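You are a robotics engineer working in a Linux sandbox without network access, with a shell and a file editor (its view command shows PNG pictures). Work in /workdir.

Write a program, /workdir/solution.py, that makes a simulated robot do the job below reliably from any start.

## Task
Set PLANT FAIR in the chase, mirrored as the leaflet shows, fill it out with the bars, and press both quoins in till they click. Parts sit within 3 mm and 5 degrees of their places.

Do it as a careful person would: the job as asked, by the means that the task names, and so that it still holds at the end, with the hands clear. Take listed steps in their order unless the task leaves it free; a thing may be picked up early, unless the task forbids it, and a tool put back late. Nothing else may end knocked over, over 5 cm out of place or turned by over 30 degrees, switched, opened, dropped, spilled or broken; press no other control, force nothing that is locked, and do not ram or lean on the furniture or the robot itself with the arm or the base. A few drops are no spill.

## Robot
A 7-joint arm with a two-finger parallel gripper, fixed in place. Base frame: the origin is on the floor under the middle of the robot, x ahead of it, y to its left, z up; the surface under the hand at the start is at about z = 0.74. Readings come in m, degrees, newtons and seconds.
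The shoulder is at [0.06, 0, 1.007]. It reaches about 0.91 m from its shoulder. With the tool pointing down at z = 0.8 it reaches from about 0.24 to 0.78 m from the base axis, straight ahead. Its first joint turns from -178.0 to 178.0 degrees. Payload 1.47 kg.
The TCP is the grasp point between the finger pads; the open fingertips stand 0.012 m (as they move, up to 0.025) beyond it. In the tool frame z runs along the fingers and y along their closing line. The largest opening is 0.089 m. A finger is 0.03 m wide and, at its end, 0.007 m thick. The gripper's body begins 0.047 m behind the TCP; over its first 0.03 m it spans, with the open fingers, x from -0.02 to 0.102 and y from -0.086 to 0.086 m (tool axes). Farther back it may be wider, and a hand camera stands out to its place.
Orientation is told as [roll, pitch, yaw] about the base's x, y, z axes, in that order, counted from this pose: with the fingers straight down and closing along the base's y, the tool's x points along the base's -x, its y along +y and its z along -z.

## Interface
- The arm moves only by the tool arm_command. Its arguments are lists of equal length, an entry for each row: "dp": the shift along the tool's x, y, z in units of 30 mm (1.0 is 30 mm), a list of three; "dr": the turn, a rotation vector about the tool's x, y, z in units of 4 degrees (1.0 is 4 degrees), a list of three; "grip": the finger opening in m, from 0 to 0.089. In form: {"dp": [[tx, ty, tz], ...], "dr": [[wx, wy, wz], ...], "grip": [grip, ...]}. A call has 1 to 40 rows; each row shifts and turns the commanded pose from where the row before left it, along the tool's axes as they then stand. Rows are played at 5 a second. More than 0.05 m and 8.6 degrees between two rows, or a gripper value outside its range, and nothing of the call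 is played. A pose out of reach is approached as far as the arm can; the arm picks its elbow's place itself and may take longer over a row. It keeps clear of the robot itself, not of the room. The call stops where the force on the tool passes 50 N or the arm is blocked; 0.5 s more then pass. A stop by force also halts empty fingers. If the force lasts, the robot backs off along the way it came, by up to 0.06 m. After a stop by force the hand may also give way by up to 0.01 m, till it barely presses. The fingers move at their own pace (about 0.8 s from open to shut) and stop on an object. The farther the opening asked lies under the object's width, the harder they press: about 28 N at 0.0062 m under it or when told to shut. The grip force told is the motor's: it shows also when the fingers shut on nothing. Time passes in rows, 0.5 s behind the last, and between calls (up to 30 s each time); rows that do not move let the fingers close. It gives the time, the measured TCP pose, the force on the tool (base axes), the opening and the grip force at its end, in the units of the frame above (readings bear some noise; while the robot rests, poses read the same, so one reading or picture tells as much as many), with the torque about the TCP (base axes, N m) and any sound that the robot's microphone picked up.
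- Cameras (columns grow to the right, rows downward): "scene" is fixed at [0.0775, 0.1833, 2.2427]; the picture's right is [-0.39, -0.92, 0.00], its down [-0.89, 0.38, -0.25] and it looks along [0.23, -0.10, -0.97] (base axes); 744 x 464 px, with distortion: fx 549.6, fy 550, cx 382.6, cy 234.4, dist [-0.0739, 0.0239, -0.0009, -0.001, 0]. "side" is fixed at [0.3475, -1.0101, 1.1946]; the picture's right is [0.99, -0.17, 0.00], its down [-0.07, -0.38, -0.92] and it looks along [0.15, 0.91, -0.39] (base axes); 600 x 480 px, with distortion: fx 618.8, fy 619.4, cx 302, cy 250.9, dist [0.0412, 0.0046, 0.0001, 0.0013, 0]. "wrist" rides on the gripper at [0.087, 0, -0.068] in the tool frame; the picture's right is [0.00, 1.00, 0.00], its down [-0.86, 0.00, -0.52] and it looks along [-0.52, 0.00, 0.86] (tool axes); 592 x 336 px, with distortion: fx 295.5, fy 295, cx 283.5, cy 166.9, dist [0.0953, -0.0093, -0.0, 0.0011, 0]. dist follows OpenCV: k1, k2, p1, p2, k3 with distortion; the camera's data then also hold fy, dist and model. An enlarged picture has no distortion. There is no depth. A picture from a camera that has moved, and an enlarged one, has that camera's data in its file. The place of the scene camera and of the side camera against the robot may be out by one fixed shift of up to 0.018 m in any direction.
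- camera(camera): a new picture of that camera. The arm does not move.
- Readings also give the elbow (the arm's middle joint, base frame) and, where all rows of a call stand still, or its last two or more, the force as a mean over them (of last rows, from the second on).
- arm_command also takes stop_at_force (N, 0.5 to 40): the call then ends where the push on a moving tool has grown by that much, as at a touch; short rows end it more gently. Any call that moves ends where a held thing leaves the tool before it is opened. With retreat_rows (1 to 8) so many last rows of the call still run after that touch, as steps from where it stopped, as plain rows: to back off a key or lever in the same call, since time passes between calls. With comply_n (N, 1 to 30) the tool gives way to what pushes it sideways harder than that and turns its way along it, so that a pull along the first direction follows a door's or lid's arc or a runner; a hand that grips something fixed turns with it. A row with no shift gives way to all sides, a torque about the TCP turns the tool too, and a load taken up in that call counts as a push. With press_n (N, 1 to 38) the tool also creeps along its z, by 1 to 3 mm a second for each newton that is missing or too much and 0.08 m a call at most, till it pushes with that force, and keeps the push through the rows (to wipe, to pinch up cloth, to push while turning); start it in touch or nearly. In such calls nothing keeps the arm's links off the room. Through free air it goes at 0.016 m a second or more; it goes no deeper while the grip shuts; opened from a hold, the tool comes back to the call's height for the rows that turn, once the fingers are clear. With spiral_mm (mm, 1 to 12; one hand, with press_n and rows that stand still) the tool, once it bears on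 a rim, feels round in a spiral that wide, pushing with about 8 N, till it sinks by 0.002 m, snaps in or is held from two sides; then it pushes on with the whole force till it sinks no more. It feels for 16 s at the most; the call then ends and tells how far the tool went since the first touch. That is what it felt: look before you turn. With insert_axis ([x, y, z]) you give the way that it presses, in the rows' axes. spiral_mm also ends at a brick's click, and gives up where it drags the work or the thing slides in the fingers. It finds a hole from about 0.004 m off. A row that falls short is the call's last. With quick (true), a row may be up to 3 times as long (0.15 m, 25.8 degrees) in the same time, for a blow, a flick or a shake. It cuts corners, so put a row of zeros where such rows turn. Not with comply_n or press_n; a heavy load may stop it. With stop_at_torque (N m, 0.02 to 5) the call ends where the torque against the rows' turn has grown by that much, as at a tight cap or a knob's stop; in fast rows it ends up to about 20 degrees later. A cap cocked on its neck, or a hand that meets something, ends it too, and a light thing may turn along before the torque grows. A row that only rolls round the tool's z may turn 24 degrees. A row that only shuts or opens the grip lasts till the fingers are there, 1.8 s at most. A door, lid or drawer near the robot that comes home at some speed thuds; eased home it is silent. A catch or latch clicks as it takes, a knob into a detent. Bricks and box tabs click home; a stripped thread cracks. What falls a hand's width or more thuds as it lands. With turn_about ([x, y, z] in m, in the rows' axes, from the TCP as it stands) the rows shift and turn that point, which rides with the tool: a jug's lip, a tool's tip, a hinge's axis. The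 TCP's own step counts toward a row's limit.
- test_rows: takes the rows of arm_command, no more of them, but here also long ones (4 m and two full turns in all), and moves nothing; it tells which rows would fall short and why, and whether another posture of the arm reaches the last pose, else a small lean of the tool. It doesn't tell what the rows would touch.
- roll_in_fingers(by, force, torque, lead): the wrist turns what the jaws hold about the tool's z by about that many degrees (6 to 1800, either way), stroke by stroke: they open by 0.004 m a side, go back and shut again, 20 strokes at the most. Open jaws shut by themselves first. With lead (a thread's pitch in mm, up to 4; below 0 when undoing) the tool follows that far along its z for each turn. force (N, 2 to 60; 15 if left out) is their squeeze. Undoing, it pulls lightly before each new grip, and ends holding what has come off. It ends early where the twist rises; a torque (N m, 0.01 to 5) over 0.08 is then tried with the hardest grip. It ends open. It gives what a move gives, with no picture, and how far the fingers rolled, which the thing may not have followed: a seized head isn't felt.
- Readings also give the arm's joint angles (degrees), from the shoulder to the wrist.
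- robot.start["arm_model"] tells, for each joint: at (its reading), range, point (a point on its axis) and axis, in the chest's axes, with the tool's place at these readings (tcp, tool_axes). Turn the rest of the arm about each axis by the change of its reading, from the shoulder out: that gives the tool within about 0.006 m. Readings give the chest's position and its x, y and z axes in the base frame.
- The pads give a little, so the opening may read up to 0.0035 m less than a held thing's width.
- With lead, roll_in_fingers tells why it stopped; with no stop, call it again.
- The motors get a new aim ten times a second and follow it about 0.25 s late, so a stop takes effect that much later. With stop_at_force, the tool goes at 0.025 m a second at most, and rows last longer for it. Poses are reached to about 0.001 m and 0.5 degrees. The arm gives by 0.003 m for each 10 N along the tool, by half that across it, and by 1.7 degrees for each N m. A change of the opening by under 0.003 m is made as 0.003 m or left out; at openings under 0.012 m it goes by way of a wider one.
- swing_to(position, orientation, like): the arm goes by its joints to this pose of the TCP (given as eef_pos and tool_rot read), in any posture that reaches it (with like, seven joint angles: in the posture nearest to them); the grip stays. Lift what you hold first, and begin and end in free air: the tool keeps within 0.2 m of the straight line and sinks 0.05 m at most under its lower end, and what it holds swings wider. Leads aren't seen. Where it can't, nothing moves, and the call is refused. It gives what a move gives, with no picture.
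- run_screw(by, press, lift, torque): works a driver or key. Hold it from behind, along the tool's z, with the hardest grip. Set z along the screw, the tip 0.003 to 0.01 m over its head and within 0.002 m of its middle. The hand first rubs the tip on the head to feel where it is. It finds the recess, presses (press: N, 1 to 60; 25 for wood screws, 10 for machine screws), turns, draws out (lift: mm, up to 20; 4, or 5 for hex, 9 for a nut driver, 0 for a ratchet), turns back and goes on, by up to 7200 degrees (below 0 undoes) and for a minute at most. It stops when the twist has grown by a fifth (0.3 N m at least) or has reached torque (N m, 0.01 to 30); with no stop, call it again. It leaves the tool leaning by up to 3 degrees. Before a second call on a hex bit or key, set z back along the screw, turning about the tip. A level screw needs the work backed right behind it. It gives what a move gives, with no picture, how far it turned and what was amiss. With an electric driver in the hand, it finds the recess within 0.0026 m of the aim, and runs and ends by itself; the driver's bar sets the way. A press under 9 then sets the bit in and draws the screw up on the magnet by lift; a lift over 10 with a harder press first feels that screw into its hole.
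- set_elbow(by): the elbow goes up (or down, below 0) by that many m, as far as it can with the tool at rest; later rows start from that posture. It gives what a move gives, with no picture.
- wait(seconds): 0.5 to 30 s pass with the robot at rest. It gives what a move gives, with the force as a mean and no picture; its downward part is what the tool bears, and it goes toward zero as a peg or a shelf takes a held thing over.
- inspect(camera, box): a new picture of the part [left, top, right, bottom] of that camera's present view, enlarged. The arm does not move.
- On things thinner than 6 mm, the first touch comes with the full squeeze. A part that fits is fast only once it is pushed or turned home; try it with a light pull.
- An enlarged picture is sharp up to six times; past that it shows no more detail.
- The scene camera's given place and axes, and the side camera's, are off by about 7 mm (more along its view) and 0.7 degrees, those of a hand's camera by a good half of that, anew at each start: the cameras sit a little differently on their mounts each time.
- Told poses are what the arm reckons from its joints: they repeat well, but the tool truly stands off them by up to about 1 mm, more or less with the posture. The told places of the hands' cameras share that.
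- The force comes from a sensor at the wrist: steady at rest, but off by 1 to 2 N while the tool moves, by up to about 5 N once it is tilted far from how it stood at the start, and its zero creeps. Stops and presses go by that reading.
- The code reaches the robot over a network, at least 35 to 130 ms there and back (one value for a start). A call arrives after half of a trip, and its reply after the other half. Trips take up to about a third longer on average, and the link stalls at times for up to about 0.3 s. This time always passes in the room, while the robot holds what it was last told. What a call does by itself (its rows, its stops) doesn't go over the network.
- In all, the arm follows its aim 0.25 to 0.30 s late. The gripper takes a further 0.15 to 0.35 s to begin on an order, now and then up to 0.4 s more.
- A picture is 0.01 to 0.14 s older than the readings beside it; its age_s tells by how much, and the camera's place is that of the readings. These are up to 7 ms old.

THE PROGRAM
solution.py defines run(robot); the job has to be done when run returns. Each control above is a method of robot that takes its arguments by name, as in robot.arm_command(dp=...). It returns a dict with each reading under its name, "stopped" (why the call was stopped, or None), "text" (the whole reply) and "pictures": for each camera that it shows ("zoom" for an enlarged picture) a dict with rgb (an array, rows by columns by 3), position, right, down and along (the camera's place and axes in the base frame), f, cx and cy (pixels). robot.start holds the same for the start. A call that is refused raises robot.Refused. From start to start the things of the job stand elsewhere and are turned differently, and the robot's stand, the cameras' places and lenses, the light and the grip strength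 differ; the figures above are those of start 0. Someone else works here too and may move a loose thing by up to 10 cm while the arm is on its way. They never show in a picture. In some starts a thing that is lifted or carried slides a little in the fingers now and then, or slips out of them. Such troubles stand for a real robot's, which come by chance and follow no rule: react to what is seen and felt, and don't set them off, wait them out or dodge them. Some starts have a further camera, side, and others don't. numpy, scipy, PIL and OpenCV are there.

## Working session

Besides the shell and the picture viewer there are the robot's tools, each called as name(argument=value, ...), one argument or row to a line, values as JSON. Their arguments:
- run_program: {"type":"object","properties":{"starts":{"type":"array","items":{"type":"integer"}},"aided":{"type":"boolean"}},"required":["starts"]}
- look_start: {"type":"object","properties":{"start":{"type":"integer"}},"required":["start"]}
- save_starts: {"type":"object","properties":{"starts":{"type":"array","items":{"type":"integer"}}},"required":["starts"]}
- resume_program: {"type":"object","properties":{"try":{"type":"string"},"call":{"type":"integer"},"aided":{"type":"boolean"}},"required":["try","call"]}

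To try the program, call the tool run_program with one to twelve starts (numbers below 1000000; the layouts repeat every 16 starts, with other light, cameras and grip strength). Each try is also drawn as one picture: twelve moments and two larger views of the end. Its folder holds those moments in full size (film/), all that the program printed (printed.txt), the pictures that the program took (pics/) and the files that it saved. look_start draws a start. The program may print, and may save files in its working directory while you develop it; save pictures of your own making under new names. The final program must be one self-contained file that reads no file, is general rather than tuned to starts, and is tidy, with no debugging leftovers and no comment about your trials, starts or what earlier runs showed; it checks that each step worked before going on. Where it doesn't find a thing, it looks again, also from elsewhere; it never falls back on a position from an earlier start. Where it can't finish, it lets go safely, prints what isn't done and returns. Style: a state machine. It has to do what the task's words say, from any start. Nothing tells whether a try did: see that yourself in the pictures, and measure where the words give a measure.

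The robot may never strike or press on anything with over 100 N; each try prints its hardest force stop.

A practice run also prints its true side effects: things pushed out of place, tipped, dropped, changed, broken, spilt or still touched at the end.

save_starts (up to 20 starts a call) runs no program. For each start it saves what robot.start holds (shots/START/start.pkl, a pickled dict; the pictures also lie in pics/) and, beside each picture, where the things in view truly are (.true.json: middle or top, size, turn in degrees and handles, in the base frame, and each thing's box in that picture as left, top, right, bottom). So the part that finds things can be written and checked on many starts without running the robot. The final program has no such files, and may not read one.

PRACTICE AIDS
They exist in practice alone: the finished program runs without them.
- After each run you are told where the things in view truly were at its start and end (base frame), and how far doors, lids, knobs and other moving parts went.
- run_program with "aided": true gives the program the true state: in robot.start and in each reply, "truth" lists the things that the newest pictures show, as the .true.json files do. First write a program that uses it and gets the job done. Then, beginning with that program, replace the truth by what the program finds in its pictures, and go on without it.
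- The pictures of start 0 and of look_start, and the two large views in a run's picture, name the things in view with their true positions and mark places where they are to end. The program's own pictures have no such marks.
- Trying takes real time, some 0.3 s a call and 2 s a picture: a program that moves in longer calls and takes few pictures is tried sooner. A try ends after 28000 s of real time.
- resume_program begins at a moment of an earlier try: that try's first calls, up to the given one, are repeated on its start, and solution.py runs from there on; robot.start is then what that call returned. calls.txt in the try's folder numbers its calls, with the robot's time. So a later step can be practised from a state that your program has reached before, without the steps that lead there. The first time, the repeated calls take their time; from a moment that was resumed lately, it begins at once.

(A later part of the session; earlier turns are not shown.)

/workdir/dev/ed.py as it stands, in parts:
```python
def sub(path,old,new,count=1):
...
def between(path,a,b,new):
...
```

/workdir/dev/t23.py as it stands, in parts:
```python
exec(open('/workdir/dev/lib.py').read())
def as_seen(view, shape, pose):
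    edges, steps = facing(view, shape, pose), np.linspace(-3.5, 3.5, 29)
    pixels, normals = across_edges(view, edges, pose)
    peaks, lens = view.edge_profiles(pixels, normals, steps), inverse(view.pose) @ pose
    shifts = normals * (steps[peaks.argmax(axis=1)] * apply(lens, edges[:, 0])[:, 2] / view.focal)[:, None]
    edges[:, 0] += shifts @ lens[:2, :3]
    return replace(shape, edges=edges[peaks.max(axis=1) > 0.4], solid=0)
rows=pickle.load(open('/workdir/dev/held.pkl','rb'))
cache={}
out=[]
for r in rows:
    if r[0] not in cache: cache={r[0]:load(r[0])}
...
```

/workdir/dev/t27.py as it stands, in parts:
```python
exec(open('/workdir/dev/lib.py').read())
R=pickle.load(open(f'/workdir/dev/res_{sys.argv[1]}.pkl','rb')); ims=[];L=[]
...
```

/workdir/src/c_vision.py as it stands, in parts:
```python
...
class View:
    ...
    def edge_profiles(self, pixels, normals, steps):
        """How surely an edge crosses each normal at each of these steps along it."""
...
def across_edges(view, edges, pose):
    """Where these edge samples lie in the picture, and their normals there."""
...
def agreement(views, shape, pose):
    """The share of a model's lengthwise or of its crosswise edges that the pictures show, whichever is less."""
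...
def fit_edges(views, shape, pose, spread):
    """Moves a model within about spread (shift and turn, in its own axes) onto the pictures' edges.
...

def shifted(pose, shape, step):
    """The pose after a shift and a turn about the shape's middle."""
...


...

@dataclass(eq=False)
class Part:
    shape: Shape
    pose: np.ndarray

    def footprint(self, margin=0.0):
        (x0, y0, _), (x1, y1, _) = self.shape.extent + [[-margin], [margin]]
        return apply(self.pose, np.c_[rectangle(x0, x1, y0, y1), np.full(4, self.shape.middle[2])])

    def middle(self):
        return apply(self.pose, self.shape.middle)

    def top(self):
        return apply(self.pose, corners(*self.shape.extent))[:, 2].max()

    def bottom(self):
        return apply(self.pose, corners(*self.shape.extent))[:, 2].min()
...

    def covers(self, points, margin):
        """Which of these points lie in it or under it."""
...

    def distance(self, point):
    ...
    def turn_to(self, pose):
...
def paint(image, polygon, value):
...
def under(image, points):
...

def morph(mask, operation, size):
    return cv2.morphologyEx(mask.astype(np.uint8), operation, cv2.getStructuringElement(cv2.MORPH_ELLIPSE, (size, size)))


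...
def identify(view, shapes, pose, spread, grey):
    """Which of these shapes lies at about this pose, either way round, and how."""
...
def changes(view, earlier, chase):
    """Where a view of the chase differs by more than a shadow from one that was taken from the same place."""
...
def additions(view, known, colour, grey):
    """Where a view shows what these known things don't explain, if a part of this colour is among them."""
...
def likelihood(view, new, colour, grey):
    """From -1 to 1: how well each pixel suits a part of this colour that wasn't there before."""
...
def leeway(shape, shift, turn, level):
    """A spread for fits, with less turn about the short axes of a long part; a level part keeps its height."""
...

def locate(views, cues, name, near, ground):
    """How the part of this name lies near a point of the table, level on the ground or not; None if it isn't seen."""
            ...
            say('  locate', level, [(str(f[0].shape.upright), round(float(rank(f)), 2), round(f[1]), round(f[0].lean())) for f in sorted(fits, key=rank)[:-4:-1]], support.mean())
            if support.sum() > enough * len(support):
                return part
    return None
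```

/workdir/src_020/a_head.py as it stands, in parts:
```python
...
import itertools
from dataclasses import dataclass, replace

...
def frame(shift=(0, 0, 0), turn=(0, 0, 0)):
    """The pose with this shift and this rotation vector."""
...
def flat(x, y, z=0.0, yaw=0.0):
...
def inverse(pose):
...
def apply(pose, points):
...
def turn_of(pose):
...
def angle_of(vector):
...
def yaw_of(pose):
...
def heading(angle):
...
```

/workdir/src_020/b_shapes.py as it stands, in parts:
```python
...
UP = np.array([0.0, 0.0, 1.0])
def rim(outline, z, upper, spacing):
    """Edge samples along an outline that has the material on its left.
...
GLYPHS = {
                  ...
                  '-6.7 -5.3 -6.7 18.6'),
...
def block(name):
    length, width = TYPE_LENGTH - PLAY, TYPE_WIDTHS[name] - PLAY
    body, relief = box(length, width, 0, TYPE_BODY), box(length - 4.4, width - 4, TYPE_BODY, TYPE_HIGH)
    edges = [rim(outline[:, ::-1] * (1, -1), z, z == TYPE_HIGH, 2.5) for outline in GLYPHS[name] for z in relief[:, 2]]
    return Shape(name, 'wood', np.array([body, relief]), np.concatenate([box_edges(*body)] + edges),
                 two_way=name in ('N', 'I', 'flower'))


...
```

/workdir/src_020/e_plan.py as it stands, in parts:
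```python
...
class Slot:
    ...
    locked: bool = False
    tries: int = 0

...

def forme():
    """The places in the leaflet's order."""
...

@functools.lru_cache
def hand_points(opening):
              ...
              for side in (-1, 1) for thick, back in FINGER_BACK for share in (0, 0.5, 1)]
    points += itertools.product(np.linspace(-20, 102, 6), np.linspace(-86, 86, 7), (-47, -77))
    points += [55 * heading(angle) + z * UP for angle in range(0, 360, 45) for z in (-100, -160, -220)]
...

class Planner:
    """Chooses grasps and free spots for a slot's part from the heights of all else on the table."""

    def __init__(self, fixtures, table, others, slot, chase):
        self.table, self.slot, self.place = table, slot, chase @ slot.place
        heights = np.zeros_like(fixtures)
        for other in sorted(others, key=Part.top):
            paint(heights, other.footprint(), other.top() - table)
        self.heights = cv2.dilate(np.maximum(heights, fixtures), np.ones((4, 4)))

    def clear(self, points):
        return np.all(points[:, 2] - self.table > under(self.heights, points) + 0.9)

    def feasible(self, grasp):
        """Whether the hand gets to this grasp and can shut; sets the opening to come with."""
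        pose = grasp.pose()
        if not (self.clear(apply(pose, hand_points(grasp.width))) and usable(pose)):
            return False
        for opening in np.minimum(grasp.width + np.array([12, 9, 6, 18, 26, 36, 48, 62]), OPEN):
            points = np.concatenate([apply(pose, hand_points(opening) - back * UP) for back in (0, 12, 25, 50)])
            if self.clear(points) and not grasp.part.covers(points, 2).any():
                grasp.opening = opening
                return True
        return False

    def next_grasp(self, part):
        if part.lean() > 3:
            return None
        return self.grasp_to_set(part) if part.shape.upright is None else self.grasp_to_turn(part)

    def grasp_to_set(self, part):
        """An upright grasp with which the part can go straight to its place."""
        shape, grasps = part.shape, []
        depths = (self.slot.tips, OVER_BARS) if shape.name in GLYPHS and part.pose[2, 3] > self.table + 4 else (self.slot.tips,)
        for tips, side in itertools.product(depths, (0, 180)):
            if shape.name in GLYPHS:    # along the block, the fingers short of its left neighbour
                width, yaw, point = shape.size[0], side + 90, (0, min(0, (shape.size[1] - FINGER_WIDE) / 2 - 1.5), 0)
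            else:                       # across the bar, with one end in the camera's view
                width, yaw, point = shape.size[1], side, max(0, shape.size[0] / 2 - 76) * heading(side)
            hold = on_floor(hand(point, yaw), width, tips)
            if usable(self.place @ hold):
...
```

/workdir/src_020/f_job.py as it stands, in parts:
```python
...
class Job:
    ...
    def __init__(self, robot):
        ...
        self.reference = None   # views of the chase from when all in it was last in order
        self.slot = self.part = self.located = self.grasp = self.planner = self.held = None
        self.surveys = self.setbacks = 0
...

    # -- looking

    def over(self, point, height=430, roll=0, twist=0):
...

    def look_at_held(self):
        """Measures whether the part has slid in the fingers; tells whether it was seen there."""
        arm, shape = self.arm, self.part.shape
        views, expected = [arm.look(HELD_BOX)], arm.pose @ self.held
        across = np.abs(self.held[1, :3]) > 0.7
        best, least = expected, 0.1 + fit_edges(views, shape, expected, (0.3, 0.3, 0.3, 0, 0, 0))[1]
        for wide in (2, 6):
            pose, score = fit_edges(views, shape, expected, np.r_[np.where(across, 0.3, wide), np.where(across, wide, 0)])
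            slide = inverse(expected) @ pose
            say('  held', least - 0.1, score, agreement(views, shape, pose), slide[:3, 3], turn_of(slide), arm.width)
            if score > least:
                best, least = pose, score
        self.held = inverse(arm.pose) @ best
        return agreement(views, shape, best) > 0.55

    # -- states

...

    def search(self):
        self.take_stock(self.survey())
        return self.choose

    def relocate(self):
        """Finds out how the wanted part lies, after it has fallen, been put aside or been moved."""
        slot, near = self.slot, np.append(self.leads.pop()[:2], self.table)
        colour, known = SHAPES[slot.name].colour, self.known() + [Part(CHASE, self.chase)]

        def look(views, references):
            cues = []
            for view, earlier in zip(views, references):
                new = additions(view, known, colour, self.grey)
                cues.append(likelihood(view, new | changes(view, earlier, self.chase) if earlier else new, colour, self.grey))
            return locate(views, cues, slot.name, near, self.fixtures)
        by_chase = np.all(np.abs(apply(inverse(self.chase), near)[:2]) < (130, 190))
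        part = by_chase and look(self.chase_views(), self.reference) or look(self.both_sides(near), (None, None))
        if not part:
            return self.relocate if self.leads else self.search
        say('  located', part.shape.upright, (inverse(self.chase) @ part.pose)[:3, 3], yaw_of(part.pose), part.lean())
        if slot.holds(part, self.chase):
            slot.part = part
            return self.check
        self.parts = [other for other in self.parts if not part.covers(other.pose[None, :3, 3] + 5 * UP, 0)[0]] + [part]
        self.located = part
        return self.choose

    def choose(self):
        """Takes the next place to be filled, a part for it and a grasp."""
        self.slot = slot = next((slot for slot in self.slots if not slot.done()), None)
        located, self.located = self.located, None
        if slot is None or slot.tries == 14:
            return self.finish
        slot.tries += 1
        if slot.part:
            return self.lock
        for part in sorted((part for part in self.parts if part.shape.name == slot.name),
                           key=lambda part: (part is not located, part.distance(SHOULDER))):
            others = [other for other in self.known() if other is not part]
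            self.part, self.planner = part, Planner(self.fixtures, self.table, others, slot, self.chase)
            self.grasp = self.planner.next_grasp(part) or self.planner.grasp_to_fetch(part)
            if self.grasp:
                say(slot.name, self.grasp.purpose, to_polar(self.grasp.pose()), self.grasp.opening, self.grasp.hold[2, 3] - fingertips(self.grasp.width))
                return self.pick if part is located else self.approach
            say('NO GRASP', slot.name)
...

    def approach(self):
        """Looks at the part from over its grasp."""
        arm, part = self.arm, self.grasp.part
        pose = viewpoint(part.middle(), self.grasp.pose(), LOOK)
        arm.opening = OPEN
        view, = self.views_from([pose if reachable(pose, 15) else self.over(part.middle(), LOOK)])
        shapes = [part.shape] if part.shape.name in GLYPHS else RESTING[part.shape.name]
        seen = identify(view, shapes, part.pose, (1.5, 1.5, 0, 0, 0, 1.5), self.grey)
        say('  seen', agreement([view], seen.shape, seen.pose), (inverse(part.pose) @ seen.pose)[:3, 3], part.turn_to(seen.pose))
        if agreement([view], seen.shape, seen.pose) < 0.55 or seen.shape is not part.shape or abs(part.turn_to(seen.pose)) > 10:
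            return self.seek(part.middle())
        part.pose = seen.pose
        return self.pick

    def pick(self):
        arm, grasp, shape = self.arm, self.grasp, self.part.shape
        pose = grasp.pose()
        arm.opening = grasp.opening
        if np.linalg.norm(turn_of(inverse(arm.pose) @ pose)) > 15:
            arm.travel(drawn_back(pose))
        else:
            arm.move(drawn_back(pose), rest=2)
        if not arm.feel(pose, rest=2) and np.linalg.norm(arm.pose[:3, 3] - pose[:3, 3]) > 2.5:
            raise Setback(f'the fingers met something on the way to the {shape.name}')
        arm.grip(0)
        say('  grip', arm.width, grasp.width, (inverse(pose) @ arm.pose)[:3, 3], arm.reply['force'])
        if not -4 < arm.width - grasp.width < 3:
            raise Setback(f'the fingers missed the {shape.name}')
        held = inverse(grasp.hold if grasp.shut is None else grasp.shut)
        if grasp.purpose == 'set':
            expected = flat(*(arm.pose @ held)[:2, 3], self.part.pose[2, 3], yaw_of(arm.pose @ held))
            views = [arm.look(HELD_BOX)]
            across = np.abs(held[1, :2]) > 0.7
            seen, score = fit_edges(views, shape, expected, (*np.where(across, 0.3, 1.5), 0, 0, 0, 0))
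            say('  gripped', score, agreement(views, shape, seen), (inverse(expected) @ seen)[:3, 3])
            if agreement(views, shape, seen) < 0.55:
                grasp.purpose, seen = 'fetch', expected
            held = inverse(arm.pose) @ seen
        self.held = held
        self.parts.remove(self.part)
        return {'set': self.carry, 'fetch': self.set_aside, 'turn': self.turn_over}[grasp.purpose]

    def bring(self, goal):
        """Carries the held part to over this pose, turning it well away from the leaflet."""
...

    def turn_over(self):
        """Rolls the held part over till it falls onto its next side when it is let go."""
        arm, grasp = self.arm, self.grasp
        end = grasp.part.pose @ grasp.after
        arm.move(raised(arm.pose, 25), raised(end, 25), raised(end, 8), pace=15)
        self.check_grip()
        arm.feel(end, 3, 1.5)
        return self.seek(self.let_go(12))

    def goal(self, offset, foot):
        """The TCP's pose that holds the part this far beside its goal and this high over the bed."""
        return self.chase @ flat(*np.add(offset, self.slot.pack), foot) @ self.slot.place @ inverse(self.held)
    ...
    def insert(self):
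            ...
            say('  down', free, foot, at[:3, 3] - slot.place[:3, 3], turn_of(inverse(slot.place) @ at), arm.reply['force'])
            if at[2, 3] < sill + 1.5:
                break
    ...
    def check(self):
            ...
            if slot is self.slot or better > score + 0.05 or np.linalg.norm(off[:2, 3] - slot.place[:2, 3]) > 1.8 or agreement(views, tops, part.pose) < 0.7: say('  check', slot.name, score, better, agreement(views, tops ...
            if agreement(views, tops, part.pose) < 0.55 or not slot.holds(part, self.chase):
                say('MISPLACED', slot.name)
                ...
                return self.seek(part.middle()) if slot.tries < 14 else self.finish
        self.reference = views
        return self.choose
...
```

```bash
cd /workdir
cat > /tmp/e2.py <<'EOF'
import sys; sys.path.insert(0,'/workdir/dev')
from ed import *
# ---- vision
sub('c_vision.py','''def shifted(pose, shape, step):''','''def as_seen(view, shape, pose):
    """The shape with just those edge samples that this view shows, each moved onto its edge in the picture."""
    edges, steps = facing(view, shape, pose), np.linspace(-3.5, 3.5, 29)
    pixels, normals = across_edges(view, edges, pose)
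    peaks, seen = view.edge_profiles(pixels, normals, steps), inverse(view.pose) @ pose
    shifts = steps[peaks.argmax(axis=1)] * apply(seen, edges[:, 0])[:, 2] / view.focal
    edges[:, 0] += shifts[:, None] * normals @ seen[:2, :3]
    return replace(shape, edges=edges[peaks.max(axis=1) > 0.4], solid=0)


def shifted(pose, shape, step):''')
sub('c_vision.py','''    def middle(self):
''','''    def area(self, margin):
        """Points all over the footprint."""
        corner, along, _, across = self.footprint(margin)
        shares = np.linspace(0, 1, 30)[:, None, None]
        return corner + shares * (along - corner) + shares.swapaxes(0, 1) * (across - corner)

    def middle(self):
''')
sub('c_vision.py','''    def covers(self, points, margin):''','''    def level(self):
        return self.top() - self.bottom() < self.shape.extent[1, 2] + 3.5

    def covers(self, points, margin):''')
sub('c_vision.py','''def morph(mask, operation, size):''','''def relief(fixtures, parts, table):
    """A map of how high the fixtures and these parts stand over the table."""
    heights = np.zeros_like(fixtures)
    for part in sorted(parts, key=Part.top):
        paint(heights, part.footprint(), part.top() - table)
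    return np.maximum(heights, fixtures)


def morph(mask, operation, size):''')
sub('c_vision.py','''def locate(views, cues, name, near, ground):''','''def settled(views, part, ground, table):
    """The part set level on what lies under it, if it was seen about so."""
    floor = table + under(ground, part.area(-3)).max()
    if not part.level() or abs(part.pose[2, 3] - floor) > 4:
        return part
    pose = flat(*part.pose[:2, 3], floor, yaw_of(part.pose))
    return Part(part.shape, fit_edges(views, part.shape, pose, leeway(part.shape, 0.7, 1, level=True))[0])


def locate(views, cues, name, near, ground):''')
sub('c_vision.py','''            if support.sum() > enough * len(support):
                return part
''','''            if support.sum() > enough * len(support):
                return settled(views, part, ground, near[2])
''')
sub('b_shapes.py','''body, relief = box(length, width, 0, TYPE_BODY), box(length - 4.4, width - 4, TYPE_BODY, TYPE_HIGH)
    edges = [rim(outline[:, ::-1] * (1, -1), z, z == TYPE_HIGH, 2.5) for outline in GLYPHS[name] for z in relief[:, 2]]
    return Shape(name, 'wood', np.array([body, relief]),''','''body, face = box(length, width, 0, TYPE_BODY), box(length - 4.4, width - 4, TYPE_BODY, TYPE_HIGH)
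    edges = [rim(outline[:, ::-1] * (1, -1), z, z == TYPE_HIGH, 2.5) for outline in GLYPHS[name] for z in face[:, 2]]
    return Shape(name, 'wood', np.array([body, face]),''')
sub('a_head.py','from dataclasses import dataclass, replace','from dataclasses import dataclass, field, replace')
# ---- planning
between('e_plan.py','    tries: int = 0','def forme():','''    tries: list = field(default_factory=list)       # what has been done toward it so far

    def holds(self, part, chase):
        """Whether this part sits here as it should; at first it also has to leave room for those to come."""
        place = chase @ self.place
        offset = (inverse(chase) @ part.pose - self.place)[:2, 3]
        roomy = offset.min() > -1.5 or 'quoin' in self.name or 'nudge' in self.tries
        return (part.shape.upright is None and roomy and np.linalg.norm(offset) < 2.3 and abs(part.turn_to(place)) < 3.5
                and part.top() < place[2, 3] + part.shape.extent[1, 2] + 2.8)

    def done(self):
        return self.part is not None and (self.locked or 'quoin' not in self.name)


''')
between('e_plan.py','@dataclass(eq=False)\nclass Grasp','@functools','''@dataclass(eq=False)
class Grasp:
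    purpose: str            # 'set', 'fetch', 'turn' or, with shut fingers on the part's top, 'nudge' or 'drag'
    part: Part
    hold: np.ndarray        # the TCP's pose in the part's frame
    width: float
    opening: float = 0.0
    shut: np.ndarray = None     # for a fetch: the hold once the fingers have squared the part up
    start: np.ndarray = None    # for a turn: the TCP's pose where it begins,
    end: np.ndarray = None      # and for a turn, a nudge or a drag where it ends

    def pose(self):
        return self.part.pose @ self.hold


''')
sub('e_plan.py','''    points += itertools.product(np.linspace(-20, 102, 6), np.linspace(-86, 86, 7), (-47, -77))''',
'''    points += itertools.product(np.linspace(-20, 102, 11), np.linspace(-1, 1, 11) * (59 + 0.3 * opening), (-47, -77))''')
between('e_plan.py','class Planner:',None,'''class Planner:
    """Chooses grasps and free spots for a slot's part from the heights of all else on the table."""

    def __init__(self, heights, table, slot, chase):
        self.heights = cv2.dilate(heights, np.ones((4, 4)))
        self.table, self.slot, self.chase, self.place = table, slot, chase, chase @ slot.place

    def plan(self, part):
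        """What to do next with this part; what has just been tried three times is passed over."""
        ways = (self.nudge, self.next_grasp, self.grasp_to_fetch, self.drag, lambda part: self.grasp_to_fetch(part, (3,)))
        grasps = filter(None, (plan(part) for plan in ways))
        return next((grasp for grasp in grasps if self.slot.tries[-3:] != 3 * [grasp.purpose]), None)

    def clear(self, pose, opening):
        points = apply(pose, hand_points(opening))
        return np.all(points[:, 2] - self.table > under(self.heights, points) + 1.8)

    def has_room(self, part, margin):
        return not under(self.heights, part.area(margin)).any()

    def feasible(self, grasp):
        """Whether the hand gets to this grasp and can shut; sets the opening to come with."""
        pose = grasp.pose()
        if not (self.clear(pose, grasp.width) and usable(pose)):
            return False
        for opening in np.minimum(grasp.width + np.array([12, 9, 6, 18, 26, 36, 48, 62]), OPEN):
            if all(self.clear(each, opening) and not grasp.part.covers(apply(each, hand_points(opening)), 2).any()
                   for each in (pose @ frame((0, 0, -back)) for back in (0, 12, 25, 50))):
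                grasp.opening = opening
                return True
        return False

    def next_grasp(self, part):
        if not part.level():
            return None
        if part.shape.upright is None:
            return self.grasp_to_set(part)
        return self.grasp_to_turn(part) if part.shape.size[0] < 80 else self.grasp_to_roll(part)

    def grasp_to_set(self, part):
        """An upright grasp with which the part can go straight to its place."""
        shape, grasps = part.shape, []
        for side in (0, 180):
            if shape.name in GLYPHS:    # along the block, the fingers short of its left neighbour
                width, yaw, point = shape.size[0], side + 90, (0, min(0, (shape.size[1] - FINGER_WIDE) / 2 - 1.5), 0)
            else:                       # across the bar, with one end in the camera's view
                width, yaw, point = shape.size[1], side, max(0, shape.size[0] / 2 - 76) * heading(side)
            hold = on_floor(hand(point, yaw), width, self.slot.tips)
            if usable(self.place @ hold):
                grasps += [Grasp('set', Part(shape, part.pose @ flat(0, 0, 0, turn)), hold, width)
                           for turn in ((0, 180) if shape.two_way else (0,))]

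        def twisting(grasp):
            here, there = to_polar(grasp.pose())[3], to_polar(self.place @ grasp.hold)[3]
            return abs(here - there) + abs(here)
        return next(filter(self.feasible, sorted(grasps, key=twisting)), None)

    def grasp_to_fetch(self, part, depths=None):
        """Any grasp that lifts the part, the straighter and the deeper the better."""
        middle, size, options = part.shape.extent.mean(axis=0), np.ptp(part.shape.extent, axis=0), []
        top = part.shape.size[2]
        for across, side, skew, tilt in itertools.product((0, 1), (0, 180), range(-60, 61, 10), (0, 12, 22, 30, 38, 45)):
            yaw = side + 90 * (1 - across)
            lean = np.degrees(np.arccos(np.clip(-(part.pose @ hand(middle, yaw + skew, tilt))[2, 2], -1, 1)))
            for share, depth in itertools.product((0, -0.12, 0.12, -0.25, 0.25, -0.38, 0.38),
                                                  depths or (top - 3, top / 2, 5.5)):
                if size[across] < 55 and lean < 50 and (abs(share) < 0.3 or size[1 - across] > 100):
                    cost = (lean + tilt) / 60 + abs(skew) / 10 + abs(share) * (20 if part.shape.colour == 'metal' else 8)
                    options.append((cost + 8 * (1 - depth / top) ** 2, across, yaw, skew, tilt, share, top - depth))
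        for _, across, yaw, skew, tilt, share, tips in sorted(options):
            point, width = middle + share * size * (across, 1 - across, 0), size[across]
            hold, shut = (on_floor(pinch(point, yaw + turn, tilt, width, (-min(tilt / 5, 6), 6)), width, tips)
                          for turn in (skew, 0))
            grasp = Grasp('fetch', part, hold, width, shut=shut)
            if self.feasible(grasp):
                return grasp
        return None

    def grasp_to_turn(self, part):
        """A grasp by the ends that rolls a toppled block or quoin most of the way back onto its foot."""
        shape = part.shape
        axis = shape.upright / 90
        width = abs(shape.size @ axis)
        grasps = []
        for yaw in (angle_of(axis) + 90, angle_of(axis) - 90):
            tilts = (-20, 52) if np.cross(heading(yaw), UP) @ axis > 0 else (52, -20)
            holds = [on_floor(pinch(shape.middle, yaw, tilt, width, (-7, 2)), width, 1.9) for tilt in tilts]
            sunk = Part(shape, holds[1] @ inverse(holds[0])).bottom()
            end = raised(part.pose @ holds[1], max(0, -sunk))
            if usable(end) and self.clear(end, OPEN):
                grasps.append(Grasp('turn', part, holds[0], width, start=part.pose @ holds[0], end=end))
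        return next(filter(self.feasible, grasps), None) if self.has_room(part, 15) else None

    def grasp_to_roll(self, part):
        """A grasp across a bar that lies on its side, to roll it toward the robot till it is past its balance.

        The reglet has to go so far over that the lower finger needs room under it; a corner of the chase gives that.
        """
        _, width, high = part.shape.size
        roll, grasps = np.degrees(np.arctan2(width, high)) + 10, []
        for side in (0, 180):
            if high > width:
                hold = on_floor(hand((0, 0, 0), side), width, high - 8)
                rests = [part.pose] if self.has_room(part, 25) else []
            else:
                hold = on_floor(hand(36 * heading(side), side), width, 3)
                rests = [self.chase @ flat(wall * (HEAD + WALL / 2) + 3 + width / 2, end * (SIDE + WALL - 15), WALL_HIGH,
                                           90 * end - side) for wall in (-1, 1) for end in (-1, 1)]
            for rest in rests:
                sense = np.sign(rest[:2, 1] @ (SHOULDER - rest[:3, 3])[:2])
                edge = frame((0, sense * width / 2, 0))
                end = rest @ edge @ frame(turn=(-sense * roll, 0, 0)) @ inverse(edge) @ hold
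                if usable(rest @ hold) and usable(end) and self.clear(end, width + 12):
                    grasps.append(Grasp('turn', part, hold, width, start=rest @ hold, end=raised(end, -2)))
        return next(filter(self.feasible, grasps), None)

    def touch(self, purpose, part, goal):
        """Where the shut fingers can press on the part and take it to this pose."""
        part = Part(part.shape, flat(*part.middle()[:2], part.top(), yaw_of(part.pose)))
        for yaw, aside in itertools.product((0, 180, 90, 270), (0, -1, 1, -2.5, 2.5, -4, 4)):
            hold = on_floor(hand((0, aside, 0), yaw), 0, 0)
            poses = [part.pose @ hold, flat(*goal[:2, 3], part.pose[2, 3], yaw_of(goal)) @ hold]
            if all(usable(pose) and self.clear(raised(pose, 1.5), 0) for pose in poses):
                return Grasp(purpose, part, hold, 0, end=poses[1])
        return None

    def nudge(self, part):
        """Slides a part that stands on the bed near its place into it."""
        goal = self.chase @ flat(*self.slot.pack) @ self.slot.place
        turn = part.turn_to(goal)
        if (part.shape.upright is None and part.top() < goal[2, 3] + part.shape.extent[1, 2] + 2.8
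                and part.distance(goal[:, 3]) < 30 and abs(turn) < 50):
            return self.touch('nudge', part, flat(*goal[:3, 3], yaw_of(part.pose) + turn))
        return None

    def drag(self, part):
        """Slides the part to where the fingers have the most room around it."""
        def blocked(shift, margin):
            return np.mean(under(self.heights, part.area(margin) + shift) > part.bottom() - self.table + 3)
        shifts = [shift for angle in range(0, 360, 15) for shift in itertools.takewhile(
            lambda shift: blocked(shift, -3) < blocked(0, -3) + 0.01, np.arange(4, 45, 4)[:, None] * heading(angle))]
        shifts.sort(key=lambda shift: blocked(shift, 14) + np.linalg.norm(shift) / 2000)
        return next(filter(None, (self.touch('drag', part, frame(shift) @ part.pose) for shift in shifts[:20])), None)

    def spot(self, pose, shape, held, width):
        """Where the hand, now at this pose, can set the held part level on the table for its next grasp."""
        here = pose @ held
        facing = yaw_of(here) - to_polar(here)[1]
        options = sorted(itertools.product(range(400, 641, 20), range(-60, 61, 3), range(-90, 91, 30)), key=lambda option: (
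            np.linalg.norm(around_shoulder(*option[:2], here[2, 3]) - here[:3, 3]) + 2 * abs(option[2])))
        for choosy, margin in ((True, 32), (True, 20), (False, 20), (False, 8)):
            for radius, bearing, turn in options:
                part = Part(shape, flat(*around_shoulder(radius, bearing, self.table), facing + bearing + turn))
                spot = part.pose @ inverse(held)
                if (self.has_room(part, margin) and reachable(spot, 30) and self.clear(raised(spot, 3), width + 14)
                        and (not choosy or self.next_grasp(part))):
                    return spot
        return None


''')
# ---- job
sub('f_job.py','''self.slot = self.part = self.located = self.grasp = self.planner = self.held = None''','''self.slot = self.part = self.located = self.grasp = self.planner = None
        self.held = self.gripped = None     # the held part's pose in the tool's frame, and how it looked when gripped''')
sub('f_job.py','''    # -- looking
''','''    def heights(self, without=None):
        return relief(self.fixtures, [part for part in self.known() if part is not without], self.table)

    # -- looking
''')
between('f_job.py','    def look_at_held','    # -- states','''    def look_at_held(self):
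        """Measures how far the part has slid in the fingers; tells whether it was seen there."""
        arm = self.arm
        views, expected = [arm.look(HELD_BOX)], arm.pose @ self.held
        across = np.abs(self.held[1, :3]) > 0.7
        fits = [fit_edges(views, self.gripped, expected, spread) for spread in (
            (0.3, 0.3, 0.3, 0, 0, 0), (0.3, 0.3, 4, 0, 0, 0), np.r_[np.where(across, 0.3, 4), np.where(across, 4, 0)])]
        pose, score = fits[np.argmax([score - doubt for (_, score), doubt in zip(fits, (0, 0.08, 0.2))])]
        say('  held', np.array([f[1] for f in fits]), (inverse(expected) @ pose)[:3, 3], turn_of(inverse(expected) @ pose), arm.width)
        self.held = inverse(arm.pose) @ pose
        return score > 0.45

''')
between('f_job.py','    def relocate(self):','    def approach','''    def relocate(self):
        """Finds out how the wanted part lies, after it has fallen, been put aside or been moved."""
        slot, near = self.slot, np.append(self.leads.pop()[:2], self.table)
        colour, known = SHAPES[slot.name].colour, self.known() + [Part(CHASE, self.chase)]

        def look(views, references):
            cues = []
            for view, earlier in zip(views, references):
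                new = additions(view, known, colour, self.grey)
                cues.append(likelihood(view, new | changes(view, earlier, self.chase) if earlier else new, colour, self.grey))
            return locate(views, cues, slot.name, near, self.heights())
        by_chase = np.all(np.abs(apply(inverse(self.chase), near)[:2]) < (110, 140))
        part = (by_chase and look(self.chase_views(), self.reference)
                or look(self.both_sides(near, twist=(0, 40, -40)[(self.surveys - 1) % 3]), (None, None)))
        if not part:
            return self.relocate if self.leads else self.search
        say('  located', part.shape.upright, (inverse(self.chase) @ part.pose)[:3, 3], yaw_of(part.pose), part.lean())
        if slot.holds(part, self.chase):
            slot.part = part
            return self.check
        return self.found(part)

    def choose(self):
        """Takes the next place to be filled, a part for it and what to do with that."""
        self.slot = slot = next((slot for slot in self.slots if not slot.done()), None)
        located, self.located = self.located, None
        if slot is None or len(slot.tries) >= 24 or slot.tries.count('search') >= 6:
            return self.finish
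        if slot.part:
            slot.tries.append('lock')
            return self.lock
        for part in sorted((part for part in self.parts if part.shape.name == slot.name),
                           key=lambda part: (part is not located, part.distance(SHOULDER))):
            self.part, self.planner = part, Planner(self.heights(part), self.table, slot, self.chase)
            self.grasp = self.planner.plan(part)
            if self.grasp:
                say(slot.name, self.grasp.purpose, to_polar(self.grasp.pose()), self.grasp.opening, self.grasp.hold[2, 3] - fingertips(self.grasp.width))
                slot.tries.append(self.grasp.purpose)
                return self.reach if part is located else self.approach
            say('NO GRASP', slot.name)
        return self.relocate if self.leads and not located else self.search

''')
sub('f_job.py','''    def look_at_held''','''    def found(self, part):
        """The state that deals with a part that has just been seen."""
        self.parts = [other for other in self.parts if not part.covers(other.pose[None, :3, 3] + 5 * UP, 0)[0]] + [part]
        self.located = part
        return self.choose

    def look_at_held''')
sub('f_job.py','''    def search(self):
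''','''    def search(self):
        """Looks over the whole table again."""
        self.slot.tries.append('search')
''')
between('f_job.py','    def approach','    def bring','''    def approach(self):
        """Looks at the part from over its grasp."""
        arm, part = self.arm, self.part
        pose = viewpoint(part.middle(), self.grasp.pose(), LOOK)
        arm.opening = OPEN
        view, = self.views_from([pose if reachable(pose, 15) else self.over(part.middle(), LOOK)])
        shapes = [part.shape] if part.shape.name in GLYPHS else RESTING[part.shape.name]
        seen = identify(view, shapes, part.pose, (1.5, 1.5, 0, 0, 0, 1.5), self.grey)
        say('  seen', agreement([view], seen.shape, seen.pose), (inverse(part.pose) @ seen.pose)[:3, 3], part.turn_to(seen.pose))
        if agreement([view], seen.shape, seen.pose) < 0.55 or seen.shape is not part.shape or abs(part.turn_to(seen.pose)) > 10:
            return self.seek(part.middle())
        self.slot.tries.pop()
        return self.found(Part(part.shape, seen.pose))

    def reach(self):
        """Takes the hand to its grasp."""
        arm, grasp = self.arm, self.grasp
        pose = grasp.pose()
        arm.opening = grasp.opening
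        if np.linalg.norm(turn_of(inverse(arm.pose) @ pose)) > 15:
            arm.travel(drawn_back(pose))
        else:
            arm.move(drawn_back(pose), rest=2)
        if grasp.width == 0:
            return self.drag
        if not arm.feel(pose, rest=2):
            arm.move(arm.pose @ frame((0, 0, fingertips(grasp.opening) - fingertips(grasp.width) - 1)), rest=2)
            say('  EARLY', (inverse(pose) @ arm.pose)[:3, 3])
            if np.linalg.norm(arm.pose[:3, 3] - pose[:3, 3]) > 6:
                print(f'The fingers met something on the way to the {self.slot.name}.')
                arm.move(drawn_back(arm.pose), pace=15)
                return self.search
        return self.pick

    def drag(self):
        """Presses the fingertips on the part and slides it along."""
        arm, grasp = self.arm, self.grasp
        if not arm.feel(raised(grasp.pose(), -12), 2, 3):
            arm.play([], rest=6, press_n=4.5)
            free = arm.feel(raised(grasp.end, arm.aim[2, 3] - grasp.end[2, 3]), 8, 3, rest=1)
            say('  dragged', free, (inverse(grasp.end) @ arm.pose)[:3, 3], arm.reply['force'])
        point = (arm.pose @ inverse(grasp.hold))[:3, 3]
        arm.move(drawn_back(arm.pose), pace=15)
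        arm.opening = OPEN
        return self.seek(point)

    def pick(self):
        """Shuts the fingers and checks what they hold."""
        arm, grasp, shape = self.arm, self.grasp, self.part.shape
        arm.grip(0)
        say('  grip', arm.width, grasp.width, (inverse(grasp.pose()) @ arm.pose)[:3, 3], arm.reply['force'])
        if not -5 < arm.width - grasp.width < 3:
            raise Setback(f'the fingers missed the {shape.name}')
        held = inverse(grasp.hold if grasp.shut is None else grasp.shut)
        if grasp.purpose == 'set':
            expected = flat(*(arm.pose @ held)[:2, 3], self.part.pose[2, 3], yaw_of(arm.pose @ held))
            view, across = arm.look(HELD_BOX), np.abs(held[1, :2]) > 0.7
            seen, score = fit_edges([view], shape, expected, (*np.where(across, 0.3, 1.5), 0, 0, 0, 0))
            say('  gripped', score, agreement([view], shape, seen), (inverse(expected) @ seen)[:3, 3])
            if agreement([view], shape, seen) > 0.55:
                held, self.gripped = inverse(arm.pose) @ seen, as_seen(view, shape, seen)
            else:
                grasp.purpose = 'fetch'
        self.held = held
        self.parts.remove(self.part)
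        return {'set': self.carry, 'fetch': self.set_aside, 'turn': self.turn_over}[grasp.purpose]

''')
between('f_job.py','    def turn_over','    def goal','''    def turn_over(self):
        """Rolls the held part over till it falls onto its next side when it is let go."""
        arm, grasp = self.arm, self.grasp
        if np.linalg.norm(grasp.start[:3, 3] - arm.pose[:3, 3]) > 10:
            self.bring(grasp.start)
        arm.move(raised(grasp.start, 25), raised(grasp.end, 25), raised(grasp.end, 10), pace=15)
        self.check_grip()
        arm.feel(grasp.end, 2, 1.5)
        return self.seek(self.let_go(12))

''')
sub('f_job.py','''            if at[2, 3] < sill + 1.5:''','''            if at[2, 3] < max(sill + 1.5, 8):''')
between('f_job.py',"            if agreement(views, tops, part.pose) < 0.55 or not slot.holds","        self.reference = views",'''            seen = agreement(views, tops, part.pose)
            if seen < 0.55 or not slot.holds(part, self.chase):
                say('MISPLACED', slot.name)
                self.slot, self.part, slot.part, slot.locked = slot, part, None, False
                slot.tries.append('check')
                if len(slot.tries) >= 24:
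                    return self.finish
                return self.found(part) if seen > 0.75 and part.pose is level else self.seek(part.middle())
''')
EOF
python3 /tmp/e2.py && ./build.sh
```

```text
1640 solution.py
```

```bash
cd /workdir && wc -l src/*.py && cat src/a_head.py src/b_shapes.py
```

```text
   64 src/a_head.py
  157 src/b_shapes.py
  533 src/c_vision.py
  155 src/d_arm.py
  251 src/e_plan.py
  442 src/f_job.py
   38 src/z_dev.py
 1640 total
"""Sets the forme PLANT FAIR in the chase and locks it up with the two quoins.

Lengths are in mm and angles in degrees; a pose is a 4 x 4 matrix in the robot's base frame.
"""
import functools
import itertools
from dataclasses import dataclass, field, replace

import cv2
import numpy as np
from scipy.optimize import least_squares
from scipy.spatial.transform import Rotation


# ---------------------------------------------------------------------------------- geometry

def frame(shift=(0, 0, 0), turn=(0, 0, 0)):
    """The pose with this shift and this rotation vector."""
    pose = np.eye(4)
    pose[:3, :3] = cv2.Rodrigues(np.radians(np.array(turn, float)))[0]
    pose[:3, 3] = shift
    return pose


def flat(x, y, z=0.0, yaw=0.0):
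    return frame((x, y, z), (0, 0, yaw))


def inverse(pose):
    return np.linalg.inv(pose)


def apply(pose, points):
    return np.asarray(points, float) @ pose[:3, :3].T + pose[:3, 3]


def turn_of(pose):
    return Rotation.from_matrix(pose[:3, :3]).as_rotvec(degrees=True)


def angle_of(vector):
    return np.degrees(np.arctan2(vector[1], vector[0]))


def yaw_of(pose):
    return angle_of(pose[:2, 0])


def heading(angle):
    return np.array([np.cos(np.radians(angle)), np.sin(np.radians(angle)), 0.0])


def wrap(angle, period=360):
    return (angle + period / 2) % period - period / 2


def rectangle(x0, x1, y0, y1):
    return np.array([(x0, y0), (x1, y0), (x1, y1), (x0, y1)], float)


def corners(low, high):
    return np.array(list(itertools.product(*zip(low, high))), float)


# ------------------------------------------------------------------------------------ shapes

UP = np.array([0.0, 0.0, 1.0])


def rim(outline, z, upper, spacing):
    """Edge samples along an outline that has the material on its left.

    A sample holds a point, the edge's direction and the normals of the faces that show it.
    """
    samples = []
    for a, b in zip(outline, np.roll(outline, -1, axis=0)):
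        length = np.linalg.norm(b - a)
        along = np.append(b - a, 0) / length
        out = np.cross(along, UP)
        count = int(np.clip(length / spacing, 1, 14))
        for t in (np.arange(count) + 1) / (count + 1):
            samples.append([np.append(a + t * (b - a), z), along, out, UP if upper else out])
    return np.array(samples)


def box_edges(low, high):
    samples = []
    for along, u, v in ((0, 1, 2), (1, 2, 0), (2, 0, 1)):
        count = int(np.clip((high[along] - low[along]) / 2, 4, 14))
        for su, sv, t in itertools.product((0, 1), (0, 1), np.linspace(0.12, 0.88, count)):
            share = np.empty(3)
            share[[along, u, v]] = t, su, sv
            axes = np.eye(3)
            samples.append([low + share * (high - low), axes[along], axes[u] * (2 * su - 1), axes[v] * (2 * sv - 1)])
    return np.array(samples)


def outlines(*texts):
    return [np.array(text.split(), float).reshape(-1, 2) for text in texts]


def flower():
    petal = ((-30, 5.6), (-17, 7.5), (-7, 8.8), (7, 8.8), (17, 7.5))
    bloom = np.array([r * heading(30 + 60 * k + a)[:2] for k in range(6) for a, r in petal])
    diamond = np.array([(4.1, 0), (0, 4.5), (-4.1, 0), (0, -4.5)])
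    return [bloom, diamond + (0, 13.95), diamond - (0, 13.95)]


# The mirrored faces of the type, upright, as (right, up); counters run clockwise.
GLYPHS = {
    'T': outlines('-11.6 18.6 -11.6 11.4 -3.4 11.4 -3.4 -18.6 3.4 -18.6 3.4 11.4 11.6 11.4 11.6 18.6'),
    'N': outlines('-13.5 18.6 -13.5 -18.6 -5.6 -18.6 6.7 5.3 6.7 -18.6 13.5 -18.6 13.5 18.6 5.6 18.6 '
                  '-6.7 -5.3 -6.7 18.6'),
    'A': outlines('-4.2 18.6 -14.5 -18.6 -7.3 -18.6 -5.2 -11.4 5.2 -11.4 7.3 -18.6 14.5 -18.6 4.2 18.6',
                  '0 7.3 3.5 -5.1 -3.5 -5.1'),
    'L': outlines('9.5 18.6 2.7 18.6 2.7 -11.6 -9.5 -11.6 -9.5 -18.6 9.5 -18.6'),
    'P': outlines('12 18.6 -2 18.6 -7.5 16.8 -11 12.6 -12 7 -11 1.4 -7.5 -2.8 -2 -4.5 5.2 -4.5 5.2 -18.6 12 -18.6',
                  '5.2 11.7 5.2 2.4 -2.6 2.4 -5.2 5 -5.2 9.1 -2.6 11.7'),
    'R': outlines('12.6 18.6 -2.5 18.6 -8.2 16.8 -11.6 12.6 -12.6 7 -11.7 1.6 -9 -2.4 -5.3 -4.4 -12.3 -18.6 '
                  '-5.1 -18.6 2.1 -4.5 5.6 -4.5 5.6 -18.6 12.6 -18.6',
                  '5.6 11.8 5.6 2.4 -3.2 2.4 -5.8 5 -5.8 9.2 -3.2 11.8'),
    'I': outlines('-3.7 18.6 -3.7 -18.6 3.7 -18.6 3.7 18.6'),
    'F': outlines('10.1 18.6 -10.1 18.6 -10.1 11.6 3.2 11.6 3.2 3.2 -6.9 3.2 -6.9 -3.7 3.2 -3.7 3.2 -18.6 10.1 -18.6'),
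    'E': outlines('10.5 18.6 -10.5 18.6 -10.5 11.6 3.6 11.6 3.6 3.4 -7.3 3.4 -7.3 -3.4 3.6 -3.4 3.6 -11.6 '
                  '-10.5 -11.6 -10.5 -18.6 10.5 -18.6'),
    'flower': flower(),
}
TYPE_WIDTHS = {'T': 27, 'N': 31, 'A': 33, 'L': 23, 'P': 28, 'R': 29, 'I': 14, 'F': 24, 'E': 25, 'flower': 21}
TYPE_LENGTH, TYPE_BODY, TYPE_HIGH = 42, 20.0, 23.3
BAR_HIGH, QUOIN_HIGH = 16.8, 21.0
PLAY = 0.4          # a part is this much smaller than its cell in the forme


@dataclass(eq=False)
class Shape:
    """A part as it rests: z points up from the middle of its foot."""
    name: str
    colour: str
    boxes: np.ndarray           # lowest and highest corner of the body, which the fingers hold, and of what is on it
    edges: np.ndarray
    solid: int = 1              # so many of the boxes hide what is behind them
    two_way: bool = True        # the same after half a turn
    upright: np.ndarray = None  # the next quarter turn toward its foot, if it has fallen over

    def __post_init__(self):
        self.size, self.middle = np.ptp(self.boxes[0], axis=0), self.boxes[0].mean(axis=0)
        self.extent = np.array([self.boxes[:, 0].min(axis=0), self.boxes[:, 1].max(axis=0)])

    def toppled(self, turn):
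        """The same part after this turn off its foot."""
        pose = frame(turn=turn)
        pose[:3, 3] = -apply(pose, self.middle) * (1, 1, 0) - apply(pose, self.extent)[:, 2].min() * UP
        edges = self.edges @ pose[:3, :3].T
        edges[:, 0] += pose[:3, 3]
        return replace(self, boxes=np.sort(apply(pose, self.boxes), axis=1), edges=edges, two_way=False,
                       upright=-90 * np.sign(turn))

    def from_above(self):
        """Only what shows of it between its neighbours in the chase."""
        return replace(self, edges=self.edges[self.edges[:, 0, 2] > self.size[2] - 0.1])


def box(length, width, z0, z1):
    return np.array([(-length / 2, -width / 2, z0), (length / 2, width / 2, z1)])


def block(name):
    length, width = TYPE_LENGTH - PLAY, TYPE_WIDTHS[name] - PLAY
    body, face = box(length, width, 0, TYPE_BODY), box(length - 4.4, width - 4, TYPE_BODY, TYPE_HIGH)
    edges = [rim(outline[:, ::-1] * (1, -1), z, z == TYPE_HIGH, 2.5) for outline in GLYPHS[name] for z in face[:, 2]]
    return Shape(name, 'wood', np.array([body, face]), np.concatenate([box_edges(*body)] + edges),
                 two_way=name in ('N', 'I', 'flower'))


def bar(name, colour, length, width):
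    body = box(length - PLAY, width - PLAY, 0, BAR_HIGH)
    return Shape(name, colour, body[None], box_edges(*body))


def quoin(name, length):
    boxes = np.array([box(length, 15.8, 0, 15.9), box(33, 11, 15.9, QUOIN_HIGH)])
    return Shape(name, 'brass', boxes, np.concatenate([box_edges(*each) for each in boxes]), solid=2)


def oddment(length, width):
    """Something small that wasn't recognised."""
    return Shape('oddment', '', box(length, width, 0, 40)[None], None)


SHAPES = {shape.name: shape for shape in [block(name) for name in GLYPHS] + [
    bar('long metal bar', 'metal', 184, 25), bar('short metal bar', 'metal', 114, 25),
    bar('reglet', 'red', 142, 13), bar('long wooden bar', 'wood', 142, 17), bar('short wooden bar', 'wood', 114, 17),
    quoin('long quoin', 78.8), quoin('short quoin', 52.8)]}


def resting(shape):
    """The ways in which a part can lie that can be told apart."""
    turns = {'brass': [(90, 0, 0), (180, 0, 0)], 'metal': [(90, 0, 0)], 'red': [(90, 0, 0)], 'wood': []}[shape.colour]
    if shape.name in GLYPHS:
        turns = [(90, 0, 0), (-90, 0, 0), (180, 0, 0), (0, 90, 0), (0, -90, 0)]
    return [shape] + [shape.toppled(turn) for turn in turns]


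RESTING = {name: resting(shape) for name, shape in SHAPES.items()}

# The chase: x points to its head and y to its left, from the middle of its bed.
HEAD, SIDE, WALL, NOTCH, FOOT_NOTCH, SIDE_NOTCH = 70.15, 92.63, 26.05, 17.0, 40.4, 27.4
BED_HIGH, WALL_HIGH = 8.1, 16.1
OPENING = np.array([
    (HEAD, SIDE), (HEAD, -SIDE), (SIDE_NOTCH, -SIDE), (SIDE_NOTCH, -SIDE - NOTCH), (-SIDE_NOTCH, -SIDE - NOTCH),
    (-SIDE_NOTCH, -SIDE), (-HEAD, -SIDE), (-HEAD, -FOOT_NOTCH), (-HEAD - NOTCH, -FOOT_NOTCH),
    (-HEAD - NOTCH, FOOT_NOTCH), (-HEAD, FOOT_NOTCH), (-HEAD, SIDE)])
OUTSIDE = rectangle(-HEAD - WALL, HEAD + WALL, -SIDE - WALL, SIDE + WALL)
PLATE, CLAMPS = rectangle(-105, 105, -131, 131), rectangle(-12, 12, -152, 152)
LABEL = rectangle(76.2, 90.6, -25.15, 25.15)
CHASE = Shape('chase', 'metal', box(*np.ptp(PLATE, axis=0), -BED_HIGH, WALL_HIGH)[None], solid=0, edges=np.concatenate(
    [rim(outline, z, z > 0, 5) for outline in (OPENING, OUTSIDE) for z in (0, WALL_HIGH)]
    + [rim(LABEL, WALL_HIGH, True, 3)]))
LEAFLET_SLOPE = 1.75
```

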